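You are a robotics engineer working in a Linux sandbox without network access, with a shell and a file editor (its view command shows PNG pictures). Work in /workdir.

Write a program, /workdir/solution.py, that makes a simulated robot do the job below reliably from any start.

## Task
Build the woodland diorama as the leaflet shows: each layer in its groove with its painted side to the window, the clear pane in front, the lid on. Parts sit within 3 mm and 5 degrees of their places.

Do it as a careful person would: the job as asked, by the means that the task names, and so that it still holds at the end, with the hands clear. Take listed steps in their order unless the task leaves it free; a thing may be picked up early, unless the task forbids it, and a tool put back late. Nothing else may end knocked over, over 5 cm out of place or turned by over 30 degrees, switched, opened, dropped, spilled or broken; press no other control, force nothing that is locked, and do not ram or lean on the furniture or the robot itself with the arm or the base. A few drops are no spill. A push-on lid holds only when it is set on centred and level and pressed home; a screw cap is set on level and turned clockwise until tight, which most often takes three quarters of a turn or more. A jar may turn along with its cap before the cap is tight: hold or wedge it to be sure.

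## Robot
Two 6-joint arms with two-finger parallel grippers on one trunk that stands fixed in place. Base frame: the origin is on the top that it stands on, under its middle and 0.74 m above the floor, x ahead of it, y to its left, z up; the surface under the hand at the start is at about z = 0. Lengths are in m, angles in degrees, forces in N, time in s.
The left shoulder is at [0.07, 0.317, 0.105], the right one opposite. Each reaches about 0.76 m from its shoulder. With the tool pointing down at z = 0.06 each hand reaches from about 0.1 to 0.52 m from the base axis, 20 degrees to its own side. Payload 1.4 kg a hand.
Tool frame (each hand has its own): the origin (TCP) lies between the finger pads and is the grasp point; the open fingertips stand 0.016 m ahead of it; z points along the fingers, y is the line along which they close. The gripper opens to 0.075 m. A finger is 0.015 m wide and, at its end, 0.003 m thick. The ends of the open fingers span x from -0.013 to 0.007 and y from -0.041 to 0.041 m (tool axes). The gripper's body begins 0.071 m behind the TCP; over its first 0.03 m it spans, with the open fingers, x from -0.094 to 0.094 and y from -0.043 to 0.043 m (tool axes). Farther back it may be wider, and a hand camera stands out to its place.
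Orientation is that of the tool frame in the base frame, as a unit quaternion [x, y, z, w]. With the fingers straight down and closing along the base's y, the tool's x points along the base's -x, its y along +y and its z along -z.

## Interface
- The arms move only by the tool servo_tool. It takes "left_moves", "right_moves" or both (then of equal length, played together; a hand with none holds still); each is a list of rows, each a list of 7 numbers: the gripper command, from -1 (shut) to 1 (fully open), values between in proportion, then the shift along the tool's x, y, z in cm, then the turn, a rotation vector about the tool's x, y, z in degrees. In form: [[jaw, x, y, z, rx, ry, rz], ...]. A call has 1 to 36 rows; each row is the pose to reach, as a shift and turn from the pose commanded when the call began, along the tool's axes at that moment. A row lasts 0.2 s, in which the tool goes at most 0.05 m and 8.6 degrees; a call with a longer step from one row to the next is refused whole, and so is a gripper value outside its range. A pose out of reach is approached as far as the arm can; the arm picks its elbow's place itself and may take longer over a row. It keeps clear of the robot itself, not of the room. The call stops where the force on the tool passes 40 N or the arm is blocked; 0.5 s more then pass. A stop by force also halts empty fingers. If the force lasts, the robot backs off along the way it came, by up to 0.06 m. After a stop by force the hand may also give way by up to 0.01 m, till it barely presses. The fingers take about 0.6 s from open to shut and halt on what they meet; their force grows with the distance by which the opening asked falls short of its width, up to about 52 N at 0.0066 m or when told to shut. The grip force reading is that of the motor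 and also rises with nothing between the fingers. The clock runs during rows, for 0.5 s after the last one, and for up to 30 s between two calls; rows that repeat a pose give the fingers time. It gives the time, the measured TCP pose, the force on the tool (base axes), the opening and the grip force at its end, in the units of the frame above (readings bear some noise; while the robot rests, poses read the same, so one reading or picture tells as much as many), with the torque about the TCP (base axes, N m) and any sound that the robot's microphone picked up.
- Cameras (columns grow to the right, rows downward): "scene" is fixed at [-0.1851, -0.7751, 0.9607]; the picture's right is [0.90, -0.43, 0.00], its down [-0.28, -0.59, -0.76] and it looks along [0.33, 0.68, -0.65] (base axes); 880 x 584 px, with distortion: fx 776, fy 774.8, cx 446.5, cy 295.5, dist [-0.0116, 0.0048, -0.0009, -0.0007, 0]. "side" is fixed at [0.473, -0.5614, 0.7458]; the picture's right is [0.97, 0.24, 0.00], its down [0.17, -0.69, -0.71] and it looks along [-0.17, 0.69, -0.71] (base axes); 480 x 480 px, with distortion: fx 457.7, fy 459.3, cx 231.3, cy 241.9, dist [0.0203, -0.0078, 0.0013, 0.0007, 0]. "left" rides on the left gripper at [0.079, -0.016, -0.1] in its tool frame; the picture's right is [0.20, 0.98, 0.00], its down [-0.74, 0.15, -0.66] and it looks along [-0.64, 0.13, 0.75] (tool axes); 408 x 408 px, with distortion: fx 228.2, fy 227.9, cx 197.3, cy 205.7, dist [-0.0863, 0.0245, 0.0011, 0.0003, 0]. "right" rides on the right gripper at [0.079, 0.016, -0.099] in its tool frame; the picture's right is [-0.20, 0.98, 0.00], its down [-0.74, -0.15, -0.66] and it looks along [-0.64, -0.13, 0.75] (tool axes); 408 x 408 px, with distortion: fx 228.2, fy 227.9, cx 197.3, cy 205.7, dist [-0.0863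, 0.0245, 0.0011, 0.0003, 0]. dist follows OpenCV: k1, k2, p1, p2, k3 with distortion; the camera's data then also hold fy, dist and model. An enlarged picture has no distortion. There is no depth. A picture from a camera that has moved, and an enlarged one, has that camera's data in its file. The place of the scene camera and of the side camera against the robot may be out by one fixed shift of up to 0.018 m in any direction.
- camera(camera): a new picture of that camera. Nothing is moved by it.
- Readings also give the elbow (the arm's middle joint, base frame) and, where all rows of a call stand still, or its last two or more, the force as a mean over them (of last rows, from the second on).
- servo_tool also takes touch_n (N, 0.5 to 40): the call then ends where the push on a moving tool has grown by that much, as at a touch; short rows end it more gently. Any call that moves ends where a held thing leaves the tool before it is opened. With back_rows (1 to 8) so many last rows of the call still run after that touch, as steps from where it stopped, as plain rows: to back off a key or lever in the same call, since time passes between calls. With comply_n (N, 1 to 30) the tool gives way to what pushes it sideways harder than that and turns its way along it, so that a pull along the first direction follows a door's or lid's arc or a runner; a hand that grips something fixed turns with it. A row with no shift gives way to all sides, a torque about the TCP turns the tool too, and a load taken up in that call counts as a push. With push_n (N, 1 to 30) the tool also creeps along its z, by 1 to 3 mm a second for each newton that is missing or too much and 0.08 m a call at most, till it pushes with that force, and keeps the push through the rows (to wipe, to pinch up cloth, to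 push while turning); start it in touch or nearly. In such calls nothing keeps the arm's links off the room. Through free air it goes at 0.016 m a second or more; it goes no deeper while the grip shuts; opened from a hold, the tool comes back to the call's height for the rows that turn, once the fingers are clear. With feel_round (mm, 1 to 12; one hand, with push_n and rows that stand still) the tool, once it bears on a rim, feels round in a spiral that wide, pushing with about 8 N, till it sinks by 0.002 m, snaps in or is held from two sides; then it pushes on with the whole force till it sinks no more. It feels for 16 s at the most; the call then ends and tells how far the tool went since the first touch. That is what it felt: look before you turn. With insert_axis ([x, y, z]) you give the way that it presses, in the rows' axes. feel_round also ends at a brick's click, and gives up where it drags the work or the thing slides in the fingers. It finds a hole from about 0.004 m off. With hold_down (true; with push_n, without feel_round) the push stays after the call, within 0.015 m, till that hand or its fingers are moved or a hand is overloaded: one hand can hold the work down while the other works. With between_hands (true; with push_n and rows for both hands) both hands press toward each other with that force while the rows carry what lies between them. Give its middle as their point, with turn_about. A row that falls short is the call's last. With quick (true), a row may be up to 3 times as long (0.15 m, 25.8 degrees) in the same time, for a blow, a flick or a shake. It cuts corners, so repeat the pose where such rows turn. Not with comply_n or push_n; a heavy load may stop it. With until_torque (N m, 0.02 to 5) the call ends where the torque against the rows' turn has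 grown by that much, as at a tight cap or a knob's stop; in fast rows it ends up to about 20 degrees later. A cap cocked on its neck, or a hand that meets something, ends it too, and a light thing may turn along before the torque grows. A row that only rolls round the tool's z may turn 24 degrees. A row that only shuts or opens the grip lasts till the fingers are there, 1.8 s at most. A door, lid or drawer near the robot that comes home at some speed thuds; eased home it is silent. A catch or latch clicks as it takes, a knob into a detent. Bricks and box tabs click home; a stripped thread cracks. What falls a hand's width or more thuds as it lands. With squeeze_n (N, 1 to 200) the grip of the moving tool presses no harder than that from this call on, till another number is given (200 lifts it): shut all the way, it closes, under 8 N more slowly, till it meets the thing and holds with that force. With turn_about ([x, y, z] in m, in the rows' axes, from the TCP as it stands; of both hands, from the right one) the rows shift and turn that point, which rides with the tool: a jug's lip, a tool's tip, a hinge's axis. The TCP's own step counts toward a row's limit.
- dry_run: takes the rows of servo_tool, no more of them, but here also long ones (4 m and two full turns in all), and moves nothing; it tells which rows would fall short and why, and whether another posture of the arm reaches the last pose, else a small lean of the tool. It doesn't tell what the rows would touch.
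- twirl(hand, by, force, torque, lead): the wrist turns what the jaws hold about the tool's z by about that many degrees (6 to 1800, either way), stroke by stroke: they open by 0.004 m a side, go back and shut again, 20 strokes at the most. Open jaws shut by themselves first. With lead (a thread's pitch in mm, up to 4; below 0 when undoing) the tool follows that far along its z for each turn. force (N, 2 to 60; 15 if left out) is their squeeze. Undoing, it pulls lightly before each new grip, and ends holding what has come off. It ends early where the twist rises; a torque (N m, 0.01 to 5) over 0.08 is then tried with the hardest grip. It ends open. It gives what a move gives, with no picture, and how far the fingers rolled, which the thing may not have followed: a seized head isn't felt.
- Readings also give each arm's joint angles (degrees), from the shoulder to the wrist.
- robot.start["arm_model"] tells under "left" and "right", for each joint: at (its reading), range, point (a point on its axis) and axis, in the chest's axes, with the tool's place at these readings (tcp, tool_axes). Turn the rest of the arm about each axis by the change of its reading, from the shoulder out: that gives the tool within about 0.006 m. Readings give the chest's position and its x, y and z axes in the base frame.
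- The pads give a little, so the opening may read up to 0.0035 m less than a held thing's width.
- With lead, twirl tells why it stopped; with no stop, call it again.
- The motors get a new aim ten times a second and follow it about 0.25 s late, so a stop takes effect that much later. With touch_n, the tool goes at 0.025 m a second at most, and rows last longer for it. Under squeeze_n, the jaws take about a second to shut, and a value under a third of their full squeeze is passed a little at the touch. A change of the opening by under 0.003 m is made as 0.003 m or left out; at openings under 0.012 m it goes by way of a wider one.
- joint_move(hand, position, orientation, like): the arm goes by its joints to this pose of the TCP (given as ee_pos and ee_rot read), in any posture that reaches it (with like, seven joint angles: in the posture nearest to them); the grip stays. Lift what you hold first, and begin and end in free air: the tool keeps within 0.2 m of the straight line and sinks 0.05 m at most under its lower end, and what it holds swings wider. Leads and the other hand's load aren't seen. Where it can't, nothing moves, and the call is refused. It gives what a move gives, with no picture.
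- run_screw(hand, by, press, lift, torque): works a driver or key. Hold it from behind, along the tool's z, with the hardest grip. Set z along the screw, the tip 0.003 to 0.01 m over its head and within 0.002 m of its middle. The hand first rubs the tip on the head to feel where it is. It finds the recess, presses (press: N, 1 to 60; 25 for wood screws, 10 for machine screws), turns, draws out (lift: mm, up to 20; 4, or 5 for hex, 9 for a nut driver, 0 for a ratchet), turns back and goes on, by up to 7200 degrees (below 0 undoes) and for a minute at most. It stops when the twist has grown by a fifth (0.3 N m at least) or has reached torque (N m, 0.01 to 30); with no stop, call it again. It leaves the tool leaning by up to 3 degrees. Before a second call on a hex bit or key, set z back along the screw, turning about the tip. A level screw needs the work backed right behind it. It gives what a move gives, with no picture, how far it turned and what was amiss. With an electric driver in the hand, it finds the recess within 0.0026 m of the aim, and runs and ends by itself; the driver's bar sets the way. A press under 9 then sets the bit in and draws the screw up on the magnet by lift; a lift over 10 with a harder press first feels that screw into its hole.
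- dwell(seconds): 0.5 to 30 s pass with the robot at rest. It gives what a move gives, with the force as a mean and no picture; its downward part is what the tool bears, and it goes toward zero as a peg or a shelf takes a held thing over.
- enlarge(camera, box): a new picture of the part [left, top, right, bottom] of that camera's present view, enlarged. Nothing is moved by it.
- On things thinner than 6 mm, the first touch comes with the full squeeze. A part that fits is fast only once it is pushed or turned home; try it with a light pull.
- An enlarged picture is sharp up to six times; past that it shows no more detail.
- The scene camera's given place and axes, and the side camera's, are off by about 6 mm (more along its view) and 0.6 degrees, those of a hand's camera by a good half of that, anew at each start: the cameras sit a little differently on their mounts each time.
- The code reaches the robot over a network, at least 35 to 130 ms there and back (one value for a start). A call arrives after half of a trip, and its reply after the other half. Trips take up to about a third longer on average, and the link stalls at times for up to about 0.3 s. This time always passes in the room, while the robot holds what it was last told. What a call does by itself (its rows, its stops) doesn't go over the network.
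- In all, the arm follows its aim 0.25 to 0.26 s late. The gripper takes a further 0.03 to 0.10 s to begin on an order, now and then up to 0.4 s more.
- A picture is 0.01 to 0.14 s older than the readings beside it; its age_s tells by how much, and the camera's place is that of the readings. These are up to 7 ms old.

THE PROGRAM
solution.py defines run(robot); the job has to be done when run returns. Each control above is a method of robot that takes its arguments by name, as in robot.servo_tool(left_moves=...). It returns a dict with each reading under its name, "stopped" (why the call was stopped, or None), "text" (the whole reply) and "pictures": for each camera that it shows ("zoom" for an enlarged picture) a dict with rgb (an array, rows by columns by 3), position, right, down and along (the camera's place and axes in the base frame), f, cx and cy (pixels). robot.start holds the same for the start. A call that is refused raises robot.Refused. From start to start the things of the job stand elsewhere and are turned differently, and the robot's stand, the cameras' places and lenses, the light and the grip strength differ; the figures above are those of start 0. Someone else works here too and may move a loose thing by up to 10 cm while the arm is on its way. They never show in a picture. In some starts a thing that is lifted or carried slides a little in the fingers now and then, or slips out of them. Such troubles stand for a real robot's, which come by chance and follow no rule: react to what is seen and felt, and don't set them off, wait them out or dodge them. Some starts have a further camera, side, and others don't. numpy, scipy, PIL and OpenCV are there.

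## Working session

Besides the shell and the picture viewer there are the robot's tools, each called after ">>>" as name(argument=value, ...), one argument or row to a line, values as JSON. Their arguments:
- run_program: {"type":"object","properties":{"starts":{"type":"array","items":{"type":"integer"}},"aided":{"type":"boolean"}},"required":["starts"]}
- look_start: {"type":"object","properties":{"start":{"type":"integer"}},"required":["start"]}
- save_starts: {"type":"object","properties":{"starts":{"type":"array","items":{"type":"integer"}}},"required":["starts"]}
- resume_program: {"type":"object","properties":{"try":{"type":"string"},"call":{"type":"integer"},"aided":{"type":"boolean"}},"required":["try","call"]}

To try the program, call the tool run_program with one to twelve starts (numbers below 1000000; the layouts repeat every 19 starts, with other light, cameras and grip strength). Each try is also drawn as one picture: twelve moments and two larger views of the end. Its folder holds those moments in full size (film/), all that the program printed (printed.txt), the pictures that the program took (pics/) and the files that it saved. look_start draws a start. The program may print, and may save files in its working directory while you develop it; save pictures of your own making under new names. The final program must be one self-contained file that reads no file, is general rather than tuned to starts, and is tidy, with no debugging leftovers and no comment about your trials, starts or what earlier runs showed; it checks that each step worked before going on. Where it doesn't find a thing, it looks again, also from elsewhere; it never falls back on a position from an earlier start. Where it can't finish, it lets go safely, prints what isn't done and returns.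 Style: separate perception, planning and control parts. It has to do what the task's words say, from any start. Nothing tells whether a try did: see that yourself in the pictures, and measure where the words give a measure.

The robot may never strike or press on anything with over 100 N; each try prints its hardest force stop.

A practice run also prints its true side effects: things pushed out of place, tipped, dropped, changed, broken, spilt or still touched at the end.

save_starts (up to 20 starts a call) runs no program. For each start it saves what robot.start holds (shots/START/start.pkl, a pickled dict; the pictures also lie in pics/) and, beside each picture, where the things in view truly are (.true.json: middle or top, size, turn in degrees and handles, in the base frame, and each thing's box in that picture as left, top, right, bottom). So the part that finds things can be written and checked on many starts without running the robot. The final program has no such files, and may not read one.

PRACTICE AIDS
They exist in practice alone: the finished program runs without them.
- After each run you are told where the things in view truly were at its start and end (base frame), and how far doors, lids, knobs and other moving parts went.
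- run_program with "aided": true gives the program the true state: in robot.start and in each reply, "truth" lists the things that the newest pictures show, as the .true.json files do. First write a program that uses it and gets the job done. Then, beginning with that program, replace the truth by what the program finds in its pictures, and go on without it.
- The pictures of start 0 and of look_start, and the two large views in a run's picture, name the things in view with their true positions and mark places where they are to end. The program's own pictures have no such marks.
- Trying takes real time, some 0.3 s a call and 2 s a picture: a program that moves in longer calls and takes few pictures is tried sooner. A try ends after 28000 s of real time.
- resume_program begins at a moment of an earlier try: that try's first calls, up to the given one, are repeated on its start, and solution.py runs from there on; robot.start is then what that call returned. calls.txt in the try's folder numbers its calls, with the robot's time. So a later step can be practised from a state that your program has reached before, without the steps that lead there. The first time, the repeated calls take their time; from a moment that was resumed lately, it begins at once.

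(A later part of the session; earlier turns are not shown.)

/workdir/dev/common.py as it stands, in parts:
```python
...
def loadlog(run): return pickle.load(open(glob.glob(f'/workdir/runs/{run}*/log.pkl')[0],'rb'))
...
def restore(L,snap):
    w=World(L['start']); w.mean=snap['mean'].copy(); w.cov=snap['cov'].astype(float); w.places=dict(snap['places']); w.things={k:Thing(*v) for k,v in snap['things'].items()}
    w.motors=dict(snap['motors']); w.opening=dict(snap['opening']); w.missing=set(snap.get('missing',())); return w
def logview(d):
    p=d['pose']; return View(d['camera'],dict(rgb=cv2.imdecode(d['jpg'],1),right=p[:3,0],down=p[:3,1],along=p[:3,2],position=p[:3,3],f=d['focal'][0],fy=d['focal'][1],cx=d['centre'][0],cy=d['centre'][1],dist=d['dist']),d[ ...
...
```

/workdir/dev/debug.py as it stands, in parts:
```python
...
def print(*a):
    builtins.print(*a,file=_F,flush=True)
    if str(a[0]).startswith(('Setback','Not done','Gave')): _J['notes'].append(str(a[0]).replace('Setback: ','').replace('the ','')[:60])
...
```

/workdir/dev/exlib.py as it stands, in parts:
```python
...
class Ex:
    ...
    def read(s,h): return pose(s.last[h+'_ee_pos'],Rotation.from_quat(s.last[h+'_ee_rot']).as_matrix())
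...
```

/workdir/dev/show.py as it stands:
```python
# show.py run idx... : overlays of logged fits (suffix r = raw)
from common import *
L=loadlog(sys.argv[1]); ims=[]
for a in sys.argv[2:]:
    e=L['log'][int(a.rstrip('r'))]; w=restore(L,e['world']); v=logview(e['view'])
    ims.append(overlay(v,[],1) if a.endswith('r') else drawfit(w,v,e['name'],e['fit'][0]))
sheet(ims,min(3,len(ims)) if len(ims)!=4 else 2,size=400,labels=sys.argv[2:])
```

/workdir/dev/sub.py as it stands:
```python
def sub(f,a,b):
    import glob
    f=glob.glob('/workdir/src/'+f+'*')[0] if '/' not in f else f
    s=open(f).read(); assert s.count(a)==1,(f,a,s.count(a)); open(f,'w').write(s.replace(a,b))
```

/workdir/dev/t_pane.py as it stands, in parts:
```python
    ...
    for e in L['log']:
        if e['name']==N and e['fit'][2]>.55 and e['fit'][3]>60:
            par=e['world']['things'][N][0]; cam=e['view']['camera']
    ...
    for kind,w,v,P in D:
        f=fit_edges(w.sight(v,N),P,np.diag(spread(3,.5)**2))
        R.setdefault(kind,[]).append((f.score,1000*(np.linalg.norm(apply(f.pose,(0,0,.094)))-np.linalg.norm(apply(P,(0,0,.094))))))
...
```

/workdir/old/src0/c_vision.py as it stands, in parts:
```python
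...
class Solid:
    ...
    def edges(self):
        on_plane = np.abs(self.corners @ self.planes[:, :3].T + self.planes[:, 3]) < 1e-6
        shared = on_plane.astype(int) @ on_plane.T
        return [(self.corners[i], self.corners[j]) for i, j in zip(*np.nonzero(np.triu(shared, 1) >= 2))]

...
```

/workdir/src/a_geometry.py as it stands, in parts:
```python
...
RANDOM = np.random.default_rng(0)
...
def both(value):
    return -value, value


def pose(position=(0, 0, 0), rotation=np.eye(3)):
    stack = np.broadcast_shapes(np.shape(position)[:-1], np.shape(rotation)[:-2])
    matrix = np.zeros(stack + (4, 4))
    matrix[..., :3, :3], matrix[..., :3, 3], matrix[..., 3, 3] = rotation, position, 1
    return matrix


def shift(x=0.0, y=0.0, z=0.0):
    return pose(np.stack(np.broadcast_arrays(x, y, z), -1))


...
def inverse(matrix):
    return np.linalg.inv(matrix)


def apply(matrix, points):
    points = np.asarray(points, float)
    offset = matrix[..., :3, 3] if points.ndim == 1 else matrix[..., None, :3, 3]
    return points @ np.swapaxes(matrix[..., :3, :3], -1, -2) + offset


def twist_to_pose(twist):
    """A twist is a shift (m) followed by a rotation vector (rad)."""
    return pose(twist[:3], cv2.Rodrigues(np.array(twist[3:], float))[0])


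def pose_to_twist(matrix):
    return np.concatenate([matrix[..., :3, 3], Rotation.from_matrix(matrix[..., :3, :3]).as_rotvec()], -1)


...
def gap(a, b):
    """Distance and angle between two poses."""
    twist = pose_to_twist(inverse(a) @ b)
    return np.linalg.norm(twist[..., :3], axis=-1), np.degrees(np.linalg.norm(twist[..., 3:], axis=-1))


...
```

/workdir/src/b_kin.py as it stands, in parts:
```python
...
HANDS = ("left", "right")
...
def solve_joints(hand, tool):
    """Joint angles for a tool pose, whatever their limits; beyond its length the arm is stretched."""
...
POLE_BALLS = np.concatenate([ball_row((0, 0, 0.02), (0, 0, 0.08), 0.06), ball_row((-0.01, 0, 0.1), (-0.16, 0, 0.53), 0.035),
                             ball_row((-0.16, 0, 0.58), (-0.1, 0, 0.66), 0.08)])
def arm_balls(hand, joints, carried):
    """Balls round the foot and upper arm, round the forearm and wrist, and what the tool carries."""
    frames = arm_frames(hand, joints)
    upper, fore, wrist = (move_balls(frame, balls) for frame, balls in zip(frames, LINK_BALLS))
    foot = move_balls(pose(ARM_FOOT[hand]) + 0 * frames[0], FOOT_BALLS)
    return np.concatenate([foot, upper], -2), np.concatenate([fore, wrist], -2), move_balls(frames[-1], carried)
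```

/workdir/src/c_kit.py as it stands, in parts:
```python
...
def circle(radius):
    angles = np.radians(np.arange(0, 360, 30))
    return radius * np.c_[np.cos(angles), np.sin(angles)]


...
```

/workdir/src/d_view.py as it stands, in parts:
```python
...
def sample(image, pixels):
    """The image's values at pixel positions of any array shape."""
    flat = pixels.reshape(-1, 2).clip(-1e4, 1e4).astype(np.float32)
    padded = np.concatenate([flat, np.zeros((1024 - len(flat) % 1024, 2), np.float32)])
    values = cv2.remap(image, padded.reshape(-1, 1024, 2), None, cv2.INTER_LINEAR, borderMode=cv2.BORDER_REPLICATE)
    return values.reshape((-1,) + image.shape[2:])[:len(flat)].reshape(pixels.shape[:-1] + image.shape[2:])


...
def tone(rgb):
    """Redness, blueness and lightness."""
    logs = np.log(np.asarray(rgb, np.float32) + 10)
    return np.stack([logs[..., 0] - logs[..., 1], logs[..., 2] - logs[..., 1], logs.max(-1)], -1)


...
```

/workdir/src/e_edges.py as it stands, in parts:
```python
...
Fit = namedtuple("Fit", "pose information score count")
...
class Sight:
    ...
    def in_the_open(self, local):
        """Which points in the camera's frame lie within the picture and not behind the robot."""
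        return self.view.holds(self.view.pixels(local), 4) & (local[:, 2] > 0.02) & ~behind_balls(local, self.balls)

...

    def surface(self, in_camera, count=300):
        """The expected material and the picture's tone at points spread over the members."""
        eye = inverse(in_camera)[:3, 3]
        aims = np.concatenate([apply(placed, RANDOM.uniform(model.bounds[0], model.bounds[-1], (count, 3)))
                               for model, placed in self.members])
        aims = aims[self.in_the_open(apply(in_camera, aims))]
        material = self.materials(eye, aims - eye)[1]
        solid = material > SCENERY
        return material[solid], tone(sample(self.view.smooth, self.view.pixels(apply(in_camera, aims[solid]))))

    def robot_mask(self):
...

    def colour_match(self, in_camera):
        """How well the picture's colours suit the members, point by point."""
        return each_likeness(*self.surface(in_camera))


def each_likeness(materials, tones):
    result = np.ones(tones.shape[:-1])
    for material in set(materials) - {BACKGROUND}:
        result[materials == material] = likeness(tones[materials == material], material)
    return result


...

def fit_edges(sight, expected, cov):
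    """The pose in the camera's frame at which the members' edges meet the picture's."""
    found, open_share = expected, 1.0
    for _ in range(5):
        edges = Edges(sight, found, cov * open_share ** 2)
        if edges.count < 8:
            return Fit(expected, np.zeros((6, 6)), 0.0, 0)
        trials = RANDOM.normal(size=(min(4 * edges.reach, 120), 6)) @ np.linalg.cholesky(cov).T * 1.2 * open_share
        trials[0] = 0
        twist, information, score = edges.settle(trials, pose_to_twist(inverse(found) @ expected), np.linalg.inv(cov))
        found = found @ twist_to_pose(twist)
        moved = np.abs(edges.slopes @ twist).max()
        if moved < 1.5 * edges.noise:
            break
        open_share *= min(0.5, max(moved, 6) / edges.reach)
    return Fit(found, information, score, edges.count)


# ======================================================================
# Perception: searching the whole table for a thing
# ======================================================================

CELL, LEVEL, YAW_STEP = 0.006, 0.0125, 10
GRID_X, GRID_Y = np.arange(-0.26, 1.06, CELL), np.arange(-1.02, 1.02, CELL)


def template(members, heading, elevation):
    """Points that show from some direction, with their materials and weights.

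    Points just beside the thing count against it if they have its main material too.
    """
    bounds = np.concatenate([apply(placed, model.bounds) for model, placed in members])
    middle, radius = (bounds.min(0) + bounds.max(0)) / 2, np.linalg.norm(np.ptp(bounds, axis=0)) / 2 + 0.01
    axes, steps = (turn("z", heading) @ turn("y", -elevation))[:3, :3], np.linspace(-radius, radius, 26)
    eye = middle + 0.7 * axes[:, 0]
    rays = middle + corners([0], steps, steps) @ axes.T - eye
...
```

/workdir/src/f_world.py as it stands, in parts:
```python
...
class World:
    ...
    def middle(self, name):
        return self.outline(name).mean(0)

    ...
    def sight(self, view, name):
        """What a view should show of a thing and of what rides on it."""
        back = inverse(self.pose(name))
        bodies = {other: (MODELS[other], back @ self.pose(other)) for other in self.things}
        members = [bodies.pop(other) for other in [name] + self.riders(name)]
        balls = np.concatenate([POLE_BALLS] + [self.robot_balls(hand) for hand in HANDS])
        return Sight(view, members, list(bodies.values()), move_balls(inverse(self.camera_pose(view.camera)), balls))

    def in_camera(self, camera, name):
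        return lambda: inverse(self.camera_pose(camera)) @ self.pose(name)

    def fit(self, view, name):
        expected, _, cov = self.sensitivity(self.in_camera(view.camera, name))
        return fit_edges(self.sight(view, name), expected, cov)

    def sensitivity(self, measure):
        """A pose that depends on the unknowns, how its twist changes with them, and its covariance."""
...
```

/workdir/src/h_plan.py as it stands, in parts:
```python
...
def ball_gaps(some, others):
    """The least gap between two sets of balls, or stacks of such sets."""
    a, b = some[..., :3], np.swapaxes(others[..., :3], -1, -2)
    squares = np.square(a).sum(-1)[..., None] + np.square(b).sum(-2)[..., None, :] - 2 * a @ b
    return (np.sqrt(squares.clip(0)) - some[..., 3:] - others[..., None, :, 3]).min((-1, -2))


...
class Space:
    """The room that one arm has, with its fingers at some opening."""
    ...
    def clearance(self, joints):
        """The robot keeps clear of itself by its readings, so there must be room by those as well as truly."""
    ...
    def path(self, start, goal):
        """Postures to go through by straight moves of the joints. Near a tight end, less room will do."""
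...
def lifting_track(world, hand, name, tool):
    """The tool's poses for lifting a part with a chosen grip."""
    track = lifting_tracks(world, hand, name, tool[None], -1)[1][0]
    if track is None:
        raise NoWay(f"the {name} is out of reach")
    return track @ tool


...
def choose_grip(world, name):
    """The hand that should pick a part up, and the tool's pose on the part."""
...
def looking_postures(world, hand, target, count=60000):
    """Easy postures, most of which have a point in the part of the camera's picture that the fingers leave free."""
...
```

```bash
cd /workdir && export OMP_NUM_THREADS=1 OPENBLAS_NUM_THREADS=1 && sed -n '/FOOT_BALLS =/,$p' src/b_kin.py; grep "leaflet" runs/028_start224/debug.txt | head -40 | cut -c1-100; grep -L "leaflet None" runs/02[4-8]*/debug.txt; grep -n -i -A8 "def leaflet_model" src/c_kit.py; cat > dev/t_a.py <<'E'
exec(open('/workdir/dev/common.py').read())
L=loadlog('028_start228'); w=restore(L,L['end']); name='purple layer'
hand,tool=choose_grip(w,name); q=solve_joints(hand,lifting_track(w,hand,name,tool))
sp=Space(w,hand,.036,(name,'left')); print(ball_gaps(np.concatenate(arm_balls(hand,q,sp.gripper),-2),sp.balls[len(POLE_BALLS):]))
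sp=Space(w,'left',.075,partner_postures=q[[0,-1]]); J=looking_postures(w,'left',w.middle('case'))[:1500]; c=sp.clearance(J); print(np.sort(c)[-5:],J[c.argmax()])
E
python3 dev/t_a.py
```

```text
    fit#12 scene leaflet 0.46 n200 c0.79/275 [-16.9 -38.6  -1.7  -0.1  -0.1  18.5]
    fit#13 scene leaflet 0.31 n143 c0.79/255 [40.4 32.9 -0.3  0.   0.  14.4]
    fit#14 scene leaflet 0.45 n196 c0.77/287 [-74.6  15.6  -1.   -0.1  -0.1  18.3]
    fit#15 scene leaflet 0.42 n215 c0.77/275 [ -1.  -43.1  -0.9  -0.1  -0.1  16.8]
    fit#19 side leaflet 0.36 n262 c0.86/265 [ 10.8 -36.6  -0.5   0.    0.    6.5]
    fit#20 side leaflet 0.37 n203 c0.87/236 [ 9.  13.6  0.   0.   0.   8.3]
    fit#21 side leaflet 0.32 n144 c0.34/206 [ 29.2 -48.   -1.3   0.    0.  -12.1]
    fit#22 side leaflet 0.36 n239 c0.81/276 [ 6.  30.9 -1.2  0.   0.  -3.8]
    fit#26 scene leaflet 0.35 n149 c0.77/256 [  6.8 -39.3  -0.4   0.    0.   17.3]
    fit#27 scene leaflet 0.29 n202 c0.78/280 [ 17.  -80.4  -0.6  -0.1   0.    6.2]
    fit#28 scene leaflet 0.35 n127 c0.77/225 [-19.1 -12.9  -0.6   0.   -0.1  17.6]
    fit#29 scene leaflet 0.34 n132 c0.77/228 [  5.4 -91.6  -0.9   0.   -0.1  16.9]
    fit#33 side leaflet 0.31 n119 c0.38/156 [ -6.5 -71.9  -0.4   0.    0.    0.8]
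    fit#34 side leaflet 0.27 n127 c0.32/223 [ 63.6 -93.2  -1.8  -0.1   0.    5.2]
    fit#35 side leaflet 0.35 n151 c0.28/220 [ 76.8 -95.4  -1.5   0.    0.   18.1]
    fit#36 side leaflet 0.42 n136 c0.22/222 [ 92.8 -87.8  -2.    0.    0.   -2.5]
    fit#40 left leaflet 0.51 n73 c0.72/114 [ -6.1 -25.    1.3   0.2   0.   20.3]
    fit#41 left leaflet 0.81 n43 c0.69/108 [12.4 -9.6 -0.4  0.   0.1 -9.8]
    fit#42 left leaflet 0.54 n62 c0.75/102 [-15.9  35.4   0.1   0.    0.  -19.8]
    fit#43 left leaflet 0.45 n85 c0.67/123 [-1.1 -4.3 -1.2 -0.1 -0.1  8.7]
    fit#47 right leaflet 0.81 n69 c0.67/75 [-38.1 -26.7   0.9   0.    0.2  20.3]
    fit#48 right leaflet 0.81 n69 c0.69/79 [10.7 45.6  2.1  0.1  0.3 -9.3]
    fit#49 right leaflet 0.66 n42 c0.59/124 [-15.2  46.2  -0.1   0.   -0.1  19.9]
    fit#50 right leaflet 0.63 n55 c0.65/117 [-3.3  1.   0.   0.   0.1  0. ]
    fit#54 left leaflet 0.37 n43 c0.26/51 [-22.2 -24.2  -0.3   0.    0.1 -11.5]
    fit#55 left leaflet 0.35 n51 c0.18/67 [-18.4 -46.5   0.2   0.    0.  -10.7]
    fit#70 left leaflet 0.79 n53 c0.82/133 [-64.9   0.8  -1.1  -0.2  -0.1  -9.8]
    fit#71 left leaflet 0.64 n84 c0.66/134 [ 70.4 -38.3  -0.1   0.    0.  -11.1]
    fit#72 left leaflet 0.79 n53 c0.74/122 [  8.5  36.4  -0.6  -0.2  -0.1 -19.8]
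    fit#73 left leaflet 0.79 n53 c0.80/124 [ 14.9 -18.2  -1.1  -0.2  -0.2  19.9]
    fit#77 right leaflet 0.36 n98 c0.70/146 [-32.3  10.5   0.2   0.    0.    6.6]
    fit#78 right leaflet 0.75 n60 c0.76/126 [-9.  32.2  1.4  0.1  0.1 10.1]
    fit#79 right leaflet 0.74 n60 c0.73/112 [  6.1 -43.3   1.2   0.1   0.1 -19.8]
    fit#80 right leaflet 0.58 n85 c0.66/106 [ -9.4 -27.8  -0.2   0.    0.   18.8]
    fit#84 left leaflet 0.52 n12 c0.63/31 [-0.3 -3.2 -0.2  0.   0.  -8. ]
    fit#85 left leaflet 0.59 n21 c0.45/14 [ 0.1 74.5  1.1  0.  -0.1 -0.1]
    fit#86 left leaflet 0.73 n10 c0.79/41 [ 2.8 16.3  0.   0.   0.  -8.2]
    fit#87 left leaflet 0.74 n11 c0.69/32 [-1.2 -9.5 -0.2  0.   0.  -8.8]
    fit#91 left leaflet 0.76 n78 c0.79/109 [-4.1 21.   1.2  0.1  0.   0. ]
    fit#92 left leaflet 0.70 n45 c0.59/78 [ 21.6 -42.5   0.    0.    0.  -19.3]
runs/028_start224/debug.txt
172:def leaflet_model():
173-    """A sloping sheet on an easel; the wall stands right behind it."""
174-    sheet = shift(y=-0.0965) @ turn("x", -27)
175-    middle, half = block(both(0.215), (0, 0.2), (0, 0.3))
176-    blocks = [(sheet @ middle, half), block(both(0.215), (0.03, 0.1), (0, 0.265))]
177-    return Model([Solid(apply(sheet, corners(both(0.21), (0, 0.001), (0, 0.297))), PAPER)], blocks)
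178-
179-
180-MODELS = {"case": case_model(), "lid": lid_model(), "leaflet": leaflet_model(),
[0.0074 0.0148 0.0168 0.0169 0.0178 0.0198 0.0254 0.0339 0.0427]
[0.0201 0.0203 0.0225 0.0243 0.0245] [ 27.1128 -43.5318 106.2908   3.1558  40.9226 -82.8691]
```

```bash
cd /workdir/dev && export OMP_NUM_THREADS=1 OPENBLAS_NUM_THREADS=1 && python3 show.py 028_start224 26 19 33 47; grep -n "FOOT_BALLS" ../src/*.py | cut -c1-170
```

```text
../src/b_kin.py:94:FOOT_BALLS, FOOT_PLATE = ball_row((0, 0, -0.07), (0, 0, 0), 0.062), np.array([0.04, 0.102, 0.02])
../src/b_kin.py:106:    foot = move_balls(pose(ARM_FOOT[hand]) + 0 * frames[0], FOOT_BALLS)
../src/h_plan.py:74:        self.balls, self.balls_as_read = (np.r_[POLE_BALLS, balls[:len(FOOT_BALLS) if other in without else None]]
../src/h_plan.py:88:        moving, as_read = (np.concatenate(arm, -2)[..., len(FOOT_BALLS) + 1:, :] for arm in ((upper, fore, tool), read))
```

View /workdir/v/a.png

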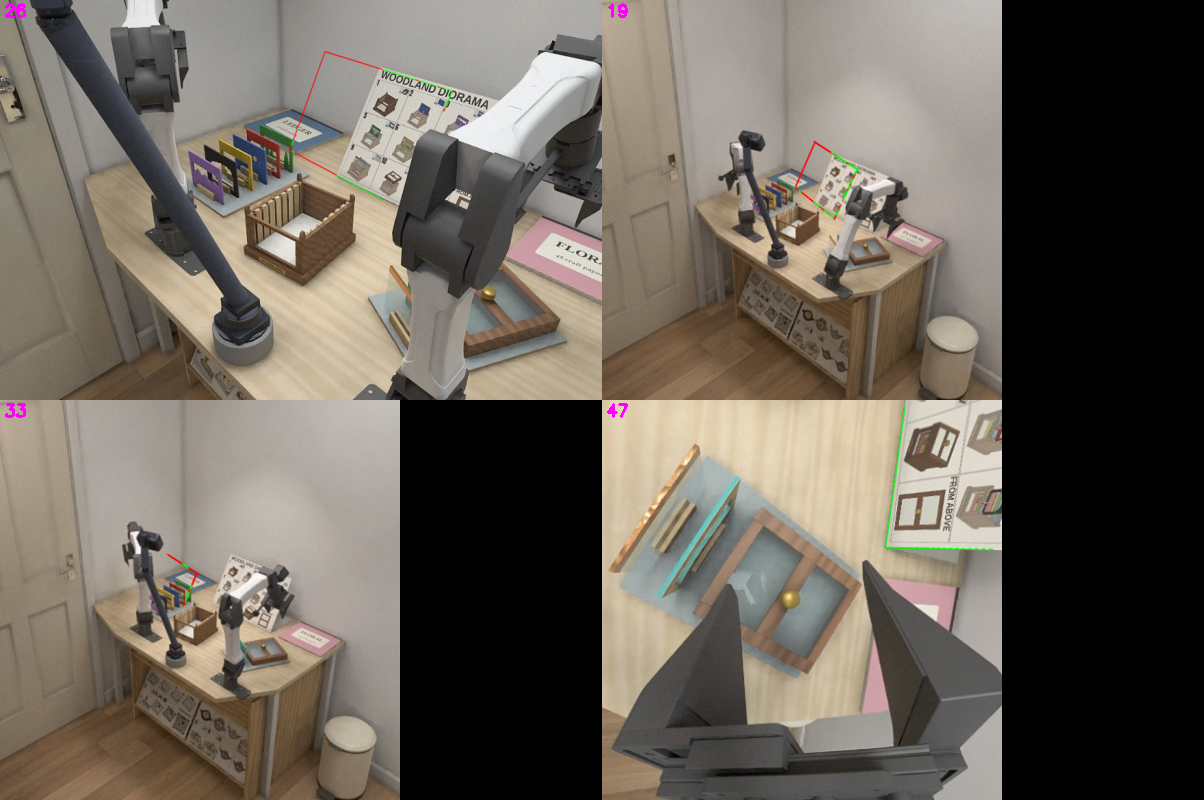

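```bash
cd /workdir && export OMP_NUM_THREADS=1 OPENBLAS_NUM_THREADS=1 && cat > dev/mk_first.py <<'E'
# collects each hand's first look, with a reference pose
exec(open('/workdir/dev/common.py').read())
out=[]
for r in sorted(glob.glob('/workdir/runs/02[4678]*')+glob.glob('/workdir/runs/014*'))[int(sys.argv[1])::2]:
    if not os.path.exists(r+'/log.pkl'): continue
    L=pickle.load(open(r+'/log.pkl','rb'))
    for h in HANDS:
        for e in L['log']:
            if e['view']['camera']==h and e['name'] in('rack','board','case') and e['fit'][3]>100:
                w=restore(L,e['world']); v=logview(e['view']); n=e['name']; ex,_,cov=w.sensitivity(w.in_camera(h,n)); s=w.sight(v,n)
                F=[fit_edges(s,ex@shift(x,y),cov*.25) for x in(-.025,0,.025) for y in(-.045,-.022,0,.022,.045)]
                M=[f.score+s.colour_match(f.pose).mean() if f.count>30 else 0 for f in F]; b=F[np.argmax(M)]
                other=max([m for f,m in zip(F,M) if gap(f.pose,b.pose)[0]>.012]+[0])
                t=pose_to_twist(inverse(ex)@b.pose)
                print(r[-12:],h,n,b.count,'merit %.2f next %.2f'%(max(M),other),'logged off %.0f'%(1000*gap(b.pose,e['fit'][0])[0]),'d %.1f'%np.sqrt(t@np.linalg.solve(cov,t)),(t[:3]*1000).round(),(np.sqrt(np.diag(cov))[:3]*1000).round(),flush=True)
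                out.append((r[-12:],h,n,e['view'],s.balls,e['world'],b.pose,cov)); break
pickle.dump(out,open(f'/tmp/first{sys.argv[1]}.pkl','wb'))
E
(python3 dev/mk_first.py 0 > /tmp/f0.txt & python3 dev/mk_first.py 1 > /tmp/f1.txt; wait); cat /tmp/f0.txt /tmp/f1.txt | awk '{print $6-$8, $0}' | sort -n | head -14; echo; cat /tmp/f0.txt /tmp/f1.txt | awk '$11>6 || $13>4'; cat /tmp/f?.txt | wc -l
```

```text
0.03 026_start194 left rack 924 merit 1.32 next 1.29 logged off 1 d 2.3 [ 9. -6.  2.] [19. 23. 15.]
0.04 024_start198 left rack 600 merit 1.52 next 1.48 logged off 0 d 1.4 [ 1. -6. -2.] [20. 16. 12.]
0.04 027_start212 left rack 946 merit 1.36 next 1.32 logged off 0 d 1.9 [-17.  25.   9.] [20. 18. 18.]
0.05 026_start194 right rack 46 merit 1.38 next 1.33 logged off 78 d 5.0 [ 23. -46.   2.] [18. 26. 29.]
0.05 026_start213 right rack 37 merit 1.49 next 1.44 logged off 52 d 4.8 [-22. -54.  -4.] [14. 25. 18.]
0.05 027_start216 left rack 671 merit 1.46 next 1.41 logged off 2 d 2.4 [ 26. -20.  20.] [19. 20. 16.]
0.07 027_start232 left rack 853 merit 1.36 next 1.29 logged off 1 d 1.9 [-3. -6. -3.] [18. 25. 17.]
0.07 028_start221 right board 302 merit 1.13 next 1.06 logged off 1 d 2.8 [ 2. -5. -1.] [21. 14. 15.]
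0.08 024_start191 left rack 629 merit 1.42 next 1.34 logged off 0 d 2.3 [  1.  -6. -12.] [18. 22. 17.]
0.08 026_start213 left rack 774 merit 1.40 next 1.32 logged off 1 d 2.4 [-21.  -2.  -0.] [18. 25. 16.]
0.08 027_start211 left rack 1018 merit 1.44 next 1.36 logged off 0 d 2.0 [12. -7.  5.] [18. 24. 15.]
0.09 014_start107 left rack 605 merit 1.48 next 1.39 logged off 1 d 2.4 [-3.  1. 23.] [22. 13. 14.]
0.09 014_start117 left rack 748 merit 1.46 next 1.37 logged off 2 d 3.0 [ -4. -16.   9.] [20. 14. 17.]
0.1 026_start208 left rack 884 merit 1.31 next 1.21 logged off 1 d 2.0 [-2. 16. -5.] [17. 24. 16.]

026_start194 right rack 46 merit 1.38 next 1.33 logged off 78 d 5.0 [ 23. -46.   2.] [18. 26. 29.]
027_start216 right board 526 merit 1.39 next 1.10 logged off 1 d 4.1 [-5.  6. -4.] [17. 19. 22.]
028_start219 left rack 533 merit 1.47 next 1.27 logged off 45 d 4.2 [-20.  24.  -5.] [21. 14. 12.]
028_start219 right board 395 merit 1.31 next 0.61 logged off 1 d 5.4 [-6. 25. -4.] [20. 18. 16.]
014_start123 left rack 372 merit 1.48 next 1.31 logged off 0 d 4.1 [-23. -15.   3.] [24. 17. 15.]
024_start191 right board 376 merit 1.29 next 1.04 logged off 1 d 5.3 [-20. -14.  13.] [18. 20. 20.]
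026_start213 right rack 37 merit 1.49 next 1.44 logged off 52 d 4.8 [-22. -54.  -4.] [14. 25. 18.]
027_start210 right board 362 merit 1.26 next 1.06 logged off 0 d 4.6 [-18.  -9.  14.] [18. 19. 17.]
028_start222 left rack 814 merit 1.38 next 1.27 logged off 1 d 4.4 [ 53.   0. -14.] [22. 14. 14.]
106
```

```bash
cd /workdir && export OMP_NUM_THREADS=1 OPENBLAS_NUM_THREADS=1 && cat > dev/t_first.py <<'E'
# first looks at the case with a perturbed prior
exec(open('/workdir/dev/common.py').read())
import time
R=np.random.default_rng(1)
for r in sorted(glob.glob('/workdir/runs/02[4678]*'))[int(sys.argv[1])::2]:
    if not os.path.exists(r+'/log.pkl') or '219' in r: continue
    L=pickle.load(open(r+'/log.pkl','rb'))
    for h in HANDS:
        E=[e for e in L['log'] if e['view']['camera']==h]
        e=next((e for e in E if e['name']=='case' and e['fit'][3]>280 and e['fit'][2]>.55),None)
        w=restore(L,E[0]['world']); w.motors=e['world']['motors']; v=logview(e['view'])
        if 'case' not in w.things: continue
        _,_,cov=w.sensitivity(w.in_camera(h,'case')); s=restore(L,e['world']).sight(v,'case'); ref=e['fit'][0]
        merit=lambda f:f.score+np.r_[s.colour_match(f.pose),0].mean()
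        for k in range(4):
            ex=ref@twist_to_pose(1.4*np.linalg.cholesky(cov)@R.normal(size=6)); t=time.time()
            a=fit_edges(s,ex,cov); t=time.time()-t
            F=[a]+[fit_edges(s,ex@twist_to_pose(cov[:,:2]@np.linalg.solve(cov[:2,:2],d)),cov*.3) for d in circle(.025)[::2]]
            b=max(F,key=merit)
            F2=[a]+[fit_edges(s,a.pose@twist_to_pose(cov[:,:2]@np.linalg.solve(cov[:2,:2],(0,y))),cov*.3) for y in (-.02,0,.02)]
            c=max(F2,key=merit)
            print(r[-12:],h,*['%.0f %.2f'%(1000*gap(f.pose,ref)[0],f.score) for f in(a,b,c)],'%.2f'%t,flush=True)
E
(python3 dev/t_first.py 0 > /tmp/f0.txt & python3 dev/t_first.py 1 > /tmp/f1.txt; wait); cat /tmp/f0.txt /tmp/f1.txt | awk '$3>6||$5>6||$7>6'; cat /tmp/f?.txt | wc -l
```

```text
024_start190 right 39 0.39 39 0.39 1 0.72 0.32
024_start195 right 27 0.60 27 0.60 6 0.64 0.38
024_start201 right 46 0.33 53 0.41 46 0.33 0.25
024_start191 right 96 0.36 66 0.35 64 0.37 0.15
024_start191 right 72 0.28 84 0.31 1 0.68 0.19
024_start191 right 21 0.55 1 0.72 1 0.72 0.24
024_start196 right 68 0.29 68 0.29 68 0.29 0.32
024_start200 left 63 0.38 63 0.38 1 0.71 0.22
024_start202 right 53 0.28 27 0.41 47 0.31 0.33
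026_start203 right 55 0.40 55 0.40 1 0.71 0.22
026_start205 left 38 0.49 36 0.49 1 0.74 0.21
026_start207 right 39 0.52 24 0.52 17 0.59 0.33
027_start210 left 11 0.65 11 0.65 0 0.70 0.15
027_start210 right 61 0.32 85 0.26 1 0.70 0.25
027_start212 left 21 0.60 21 0.60 1 0.75 0.31
027_start215 left 45 0.51 45 0.51 38 0.52 0.19
028_start220 right 29 0.29 29 0.29 5 0.56 0.25
028_start222 right 144 0.24 144 0.24 143 0.23 0.29
028_start222 right 87 0.38 87 0.38 71 0.40 0.37
028_start224 left 41 0.64 1 0.76 19 0.65 0.19
028_start224 left 20 0.66 0 0.78 1 0.78 0.27
028_start224 left 77 0.38 1 0.77 47 0.47 0.18
028_start226 left 44 0.49 1 0.73 22 0.56 0.18
028_start226 right 42 0.33 13 0.63 30 0.38 0.14
028_start228 left 41 0.49 1 0.73 1 0.74 0.30
028_start228 right 10 0.64 10 0.64 10 0.64 0.16
028_start228 right 133 0.29 41 0.48 133 0.29 0.26
028_start228 right 29 0.61 29 0.61 29 0.61 0.09
192Traceback (most recent call last):
  File "/workdir/dev/t_first.py", line 11, in <module>
    w=restore(L,E[0]['world']); w.motors=e['world']['motors']; v=logview(e['view'])
                                         ~^^^^^^^^^
TypeError: 'NoneType' object is not subscriptable
```

```bash
cd /workdir && export OMP_NUM_THREADS=1 OPENBLAS_NUM_THREADS=1 && cat > /tmp/e.py <<'E'
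exec(open('/workdir/dev/sub.py').read())
sub('e_e','''    def surface(self, in_camera, count=300):
        """The expected material and the picture's tone at points spread over the members."""
        eye = inverse(in_camera)[:3, 3]
        aims = np.concatenate([apply(placed, RANDOM.uniform(model.bounds[0], model.bounds[-1], (count, 3)))
                               for model, placed in self.members])
        aims = aims[self.in_the_open(apply(in_camera, aims))]
        material = self.materials(eye, aims - eye)[1]
        solid = material > SCENERY
        return material[solid], tone(sample(self.view.smooth, self.view.pixels(apply(in_camera, aims[solid]))))
''','''    def surface(self, in_camera, count=300):
        """Points spread over what shows of the members, and the materials there."""
        eye = inverse(in_camera)[:3, 3]
        aims = np.concatenate([apply(placed, RANDOM.uniform(model.bounds[0], model.bounds[-1], (count, 3)))
                               for model, placed in self.members])
        aims = aims[self.in_the_open(apply(in_camera, aims))]
        material = self.materials(eye, aims - eye)[1]
        return aims[material > SCENERY], material[material > SCENERY]
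''')
sub('e_e','''    def colour_match(self, in_camera):
        """How well the picture's colours suit the members, point by point."""
        return each_likeness(*self.surface(in_camera))
''','''    def colour_match(self, in_camera, changes=np.eye(4)):
        """How well the picture's colours suit the members, point by point and for each small change of their pose."""
        points, materials = self.surface(in_camera)
        pixels = self.view.pixels(np.moveaxis(apply(in_camera @ changes, points), -2, 0))
        return each_likeness(materials, tone(sample(self.view.smooth, pixels)))

    def merit(self, fit):
        return fit.score * fit.count / (fit.count + 10) + np.r_[self.colour_match(fit.pose), 0].mean()
''')
sub('e_e','''    return Fit(found, information, score, edges.count)

''','''    return Fit(found, information, score, edges.count)


def fit_widely(sight, expected, cov, pitch):
    """In great doubt, edges get mistaken for their neighbours: go by the colours first, and hop on while that helps."""
    draws = np.r_[np.zeros((1, 6)), RANDOM.normal(0, 1.6, (400, 6))]
    changes = np.array([twist_to_pose(twist) for twist in draws @ np.linalg.cholesky(cov).T])
    match = sight.colour_match(expected, changes)
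    starts = expected @ changes[[0, np.argmax(match.sum(0) - len(match) * np.square(draws).sum(1) / 300)]]
    best, best_merit = None, -1.0
    for _ in range(5):
        fits = [fit_edges(sight, start, cov * (0.3 if best else 1)) for start in starts]
        merits = [sight.merit(fit) for fit in fits]
        if max(merits) < best_merit + 0.02:
            break
        best, best_merit = fits[np.argmax(merits)], max(merits)
        starts = [best.pose @ twist_to_pose(cov[:, :3] @ np.linalg.solve(cov[:3, :3], (0, hop, 0))) for hop in (0, *both(pitch))]
    return best

''')
E
python3 /tmp/e.py; grep -n "\.surface(" src/*.py dev/*.py | cut -c1-120; sed -n '/^def sample/,/^$/p' src/d_view.py
python3 - <<'E'
s=open('/workdir/dev/t_first.py').read()
a=s.index("            a=fit_edges"); 
s=s[:a]+"""            a=fit_widely(s,ex,cov,.02 if N=='case' else .045); print(r[-12:],h,'%.0f %.2f'%(1000*gap(a.pose,ref)[0],a.score),'%.2f'%(time.time()-t),'off %.0f'%(1000*gap(ex,ref)[0]),flush=True)
"""
s=s.replace("        w=restore(L,E[0]","        if e is None: continue\n        w=restore(L,E[0]").replace("e['name']=='case'","e['name']==N").replace("w.in_camera(h,'case')","w.in_camera(h,N)").replace("sight(v,'case')","sight(v,N)").replace("R=np.random","N=sys.argv[2]; R=np.random")
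open('/workdir/dev/t_first.py','w').write(s)
E
for N in case rack; do (python3 dev/t_first.py 0 $N > /tmp/f0.txt & python3 dev/t_first.py 1 $N > /tmp/f1.txt; wait); cat /tmp/f0.txt /tmp/f1.txt | awk '$3>6'; cat /tmp/f?.txt | awk '{s+=$5}END{print NR,s/NR}'; done
```

```text
src/e_edges.py:82:        points, materials = self.surface(in_camera)
dev/t_col.py:18:            if f.score>.55 and f.count>200: w.learn(w.in_camera(c,n),f); D.append(w.sight(v,n).surface(f
dev/t_col.py:19:        if 'diorama leaflet' in truth(s): D.append(w.sight(v,'leaflet').surface(w.in_camera(c,'leaflet')
def sample(image, pixels):
    """The image's values at pixel positions of any array shape."""
    flat = pixels.reshape(-1, 2).clip(-1e4, 1e4).astype(np.float32)
    padded = np.concatenate([flat, np.zeros((1024 - len(flat) % 1024, 2), np.float32)])
    values = cv2.remap(image, padded.reshape(-1, 1024, 2), None, cv2.INTER_LINEAR, borderMode=cv2.BORDER_REPLICATE)
    return values.reshape((-1,) + image.shape[2:])[:len(flat)].reshape(pixels.shape[:-1] + image.shape[2:])

024_start195 right 17 0.65 1.07 off 65
027_start214 left 11 0.69 0.59 off 112
027_start214 left 57 0.64 0.39 off 46
027_start214 left 9 0.70 0.62 off 42
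028_start217 right 24 0.65 0.63 off 37
024_start196 right 35 0.54 1.02 off 131
028_start228 right 10 0.64 0.66 off 86
028_start228 right 28 0.61 0.74 off 44
288 1.01615
027_start209 right 9 0.54 3.24 off 45
027_start216 left 45 0.67 1.26 off 61
028_start217 right 8 0.69 2.22 off 55
028_start221 right 10 0.65 1.75 off 61
024_start191 right 54 0.43 2.13 off 122
024_start191 right 125 0.00 0.08 off 125
024_start193 right 7 0.64 1.19 off 21
024_start193 right 8 0.61 1.38 off 40
024_start196 right 46 0.56 1.45 off 162
024_start196 right 8 0.58 1.11 off 23
024_start202 right 13 0.60 2.41 off 38
024_start202 right 48 0.59 2.34 off 86
024_start202 right 48 0.59 1.91 off 22
026_start205 right 7 0.68 1.44 off 57
026_start205 right 8 0.68 1.58 off 60
026_start205 right 7 0.68 1.48 off 59
027_start208 right 7 0.58 1.60 off 52
027_start210 right 8 0.62 1.64 off 60
027_start210 right 46 0.60 1.38 off 97
027_start212 left 92 0.65 1.80 off 23
027_start215 right 7 0.69 1.01 off 98
027_start215 right 9 0.69 1.19 off 67
028_start222 right 12 0.39 1.98 off 43
028_start224 right 93 0.46 0.81 off 90
028_start224 right 8 0.71 1.21 off 62
028_start224 right 7 0.71 1.09 off 74
028_start224 right 8 0.69 1.28 off 117
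276 1.47826
```

```bash
cd /workdir && export OMP_NUM_THREADS=1 OPENBLAS_NUM_THREADS=1 && sed -i "s/,flush=True)/,(pose_to_twist(inverse(ref)@a.pose)*np.repeat([1000,57],3)).round(),'ref %.2f n%d got n%d'%(e['fit'][2],e['fit'][3],a.count),flush=True)/" dev/t_first.py && for N in case; do (python3 dev/t_first.py 0 $N > /tmp/f0.txt & python3 dev/t_first.py 1 $N > /tmp/f1.txt; wait); cat /tmp/f0.txt /tmp/f1.txt | awk '$3>6'; done
```

```text
024_start195 right 17 0.65 1.14 off 65 [ -5.   1. -16.   1.   3.  -0.] ref 0.74 n651 got n883
027_start214 left 11 0.69 0.59 off 112 [10.  2. -3. -0. -1. -1.] ref 0.69 n304 got n302
027_start214 left 57 0.64 0.40 off 46 [  2. -57.  -1.   1.  -0.  -1.] ref 0.69 n304 got n195
027_start214 left 9 0.70 0.54 off 42 [ 8.  3. -3.  0. -1. -1.] ref 0.69 n304 got n300
028_start217 right 24 0.65 0.70 off 37 [-20.  10.  -8.   0.  -0.  -1.] ref 0.68 n319 got n318
024_start196 right 35 0.54 1.04 off 131 [-24.  17. -19.   2.   3.  -3.] ref 0.68 n459 got n479
028_start228 right 10 0.64 0.71 off 86 [-9.  4. -2. -0.  1.  0.] ref 0.62 n329 got n332
028_start228 right 28 0.61 0.62 off 44 [ 23. -14.   8.   0.  -1.   0.] ref 0.62 n329 got n303
```

```bash
cd /workdir && export OMP_NUM_THREADS=1 OPENBLAS_NUM_THREADS=1 && grep -n "def fit_widely" src/e_edges.py && cat > /tmp/e.py <<'E'
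exec(open('/workdir/dev/sub.py').read())
sub('e_e','''def fit_edges(sight, expected, cov):
    """The pose in the camera's frame at which the members' edges meet the picture's."""
    found, open_share = expected, 1.0
''','''def fit_edges(sight, expected, cov, start=None, open_share=1.0):
    """The pose in the camera's frame at which the members' edges meet the picture's."""
    found = expected if start is None else start
''')
sub('e_e','fits = [fit_edges(sight, start, cov * (0.3 if best else 1)) for start in starts]','fits = [fit_edges(sight, expected, cov, start, 0.5 if best else 0.8) for start in starts]')
E
python3 /tmp/e.py; for N in case; do (python3 dev/t_first.py 0 $N > /tmp/f0.txt & python3 dev/t_first.py 1 $N > /tmp/f1.txt; wait); cat /tmp/f0.txt /tmp/f1.txt | awk '$3>6'; cat /tmp/f?.txt | wc -l; done; sed -n 10,40p src/c_kit.py
```

```text
169:def fit_widely(sight, expected, cov, pitch):
024_start195 right 16 0.65 1.56 off 65 [ -5.   1. -16.   1.   3.  -0.] ref 0.74 n651 got n885
027_start214 left 58 0.63 0.60 off 46 [ -2. -58.   0.   0.   0.  -1.] ref 0.69 n304 got n189
028_start217 right 12 0.65 0.65 off 37 [-11.   2.  -6.  -0.   1.  -2.] ref 0.68 n319 got n308
028_start217 right 8 0.67 0.64 off 51 [ 7. -3.  3. -1. -2.  0.] ref 0.68 n319 got n291
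028_start221 right 95 0.27 1.18 off 152 [-73. -26.  56.  -3.   8.   2.] ref 0.72 n535 got n411
028_start228 right 10 0.64 0.50 off 86 [-9.  4. -2. -0.  1.  0.] ref 0.62 n329 got n332
028_start228 right 28 0.61 0.47 off 44 [ 23. -14.   8.   0.  -1.   0.] ref 0.62 n329 got n309
288
(BACKGROUND, SCENERY, GLASS, DARK_WOOD, PALE_WOOD, PLYWOOD, FLOOR, BOARD, PAPER,
 BLUE, PURPLE, TEAL, GREEN, YELLOW, RED, BLACK, COPPER, ANY_PAINT) = range(18)

# The leaflet's order, from the back groove to the front one. The pane has a copper band on top.
LAYERS = {"blue layer": BLUE, "purple layer": PURPLE, "teal layer": TEAL, "green layer": GREEN,
          "yellow layer": YELLOW, "red layer": RED, "black layer": BLACK, "clear pane": COPPER}

GROOVE_PITCH, GROOVE_HALF, RIB_FACE, WALL_INSIDE, WALL_OUTSIDE = 0.02, 0.0026, 0.0598, 0.0659, 0.0738
END_INSIDE, END_OUTSIDE, CASE_FLOOR, GROOVE_BOTTOM, CASE_RIM, POST_TOP = 0.08, 0.0858, 0.02, 0.0215, 0.103, 0.123
LAYER_HALF, LAYER_HEIGHT, LAYER_FACE, BAND_BOTTOM = 0.065, 0.1, 0.002, 0.088
BOARD_TOP, HOLDER_TOP = 0.008, 0.028
SLOTS = {"rack": (np.arange(6) - 2.5) * 0.045, "board": np.array([-0.122, -0.08])}
LID_SKIRT, LID_HEIGHT, KNOB_MIDDLE, KNOB_RADIUS = 0.025, 0.0309, 0.045, 0.013
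LID_ON_BOARD = shift(y=0.042, z=BOARD_TOP)

# Where each part belongs in the case, in the order of the work.
SEATS = {name: shift(y=(3.5 - k) * GROOVE_PITCH, z=GROOVE_BOTTOM) for k, name in enumerate(LAYERS)}
SEATS["lid"] = shift(z=GROOVE_BOTTOM + LAYER_HEIGHT - LID_SKIRT)
EITHER_WAY_ROUND = ("clear pane", "lid")
# From some sides the case looks much the same when it is turned round, or shifted by a groove or two.
CASE_LOOKALIKES = [shift(y=grooves * GROOVE_PITCH) @ turn("z", way) for way in (0, 180) for grooves in range(-2, 3)]

# The lower rim of each layer's window, as x and z in mm, and the boxes (x, x, z, z) that fretwork fills.
SKYLINES = {PURPLE: [(-54, 45.5), (-37, 60), (-22, 48), (-7, 56), (14, 43), (31, 50), (54, 41.5)],
            TEAL: [(-54, 30), (-36, 30), (0, 38), (28, 39.5), (54, 34.5)],
            GREEN: [(-54, 21), (-5, 24), (54, 19)], YELLOW: [(-54, 20), (-10, 17), (54, 17)],
            RED: [(-54, 14.5), (54, 14.5)], BLACK: [(-54, 12.5), (54, 12.5)], ANY_PAINT: [(-54, 12), (54, 12)]}
FRETWORK = {GREEN: [(-50, -9, 20, 61), (28, 53, 19, 57)], YELLOW: [(-12, 54, 15, 33)], RED: [(-47, -2, 14, 36)],
            BLACK: [(-54, -38, 12, 74), (-38, 44, 64, 74), (44, 54, 12, 74)], ANY_PAINT: [(-54, 54, 12, 74)]}
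MOON, MOON_RADIUS = np.array([0.0235, 0.0615]), 0.007
```

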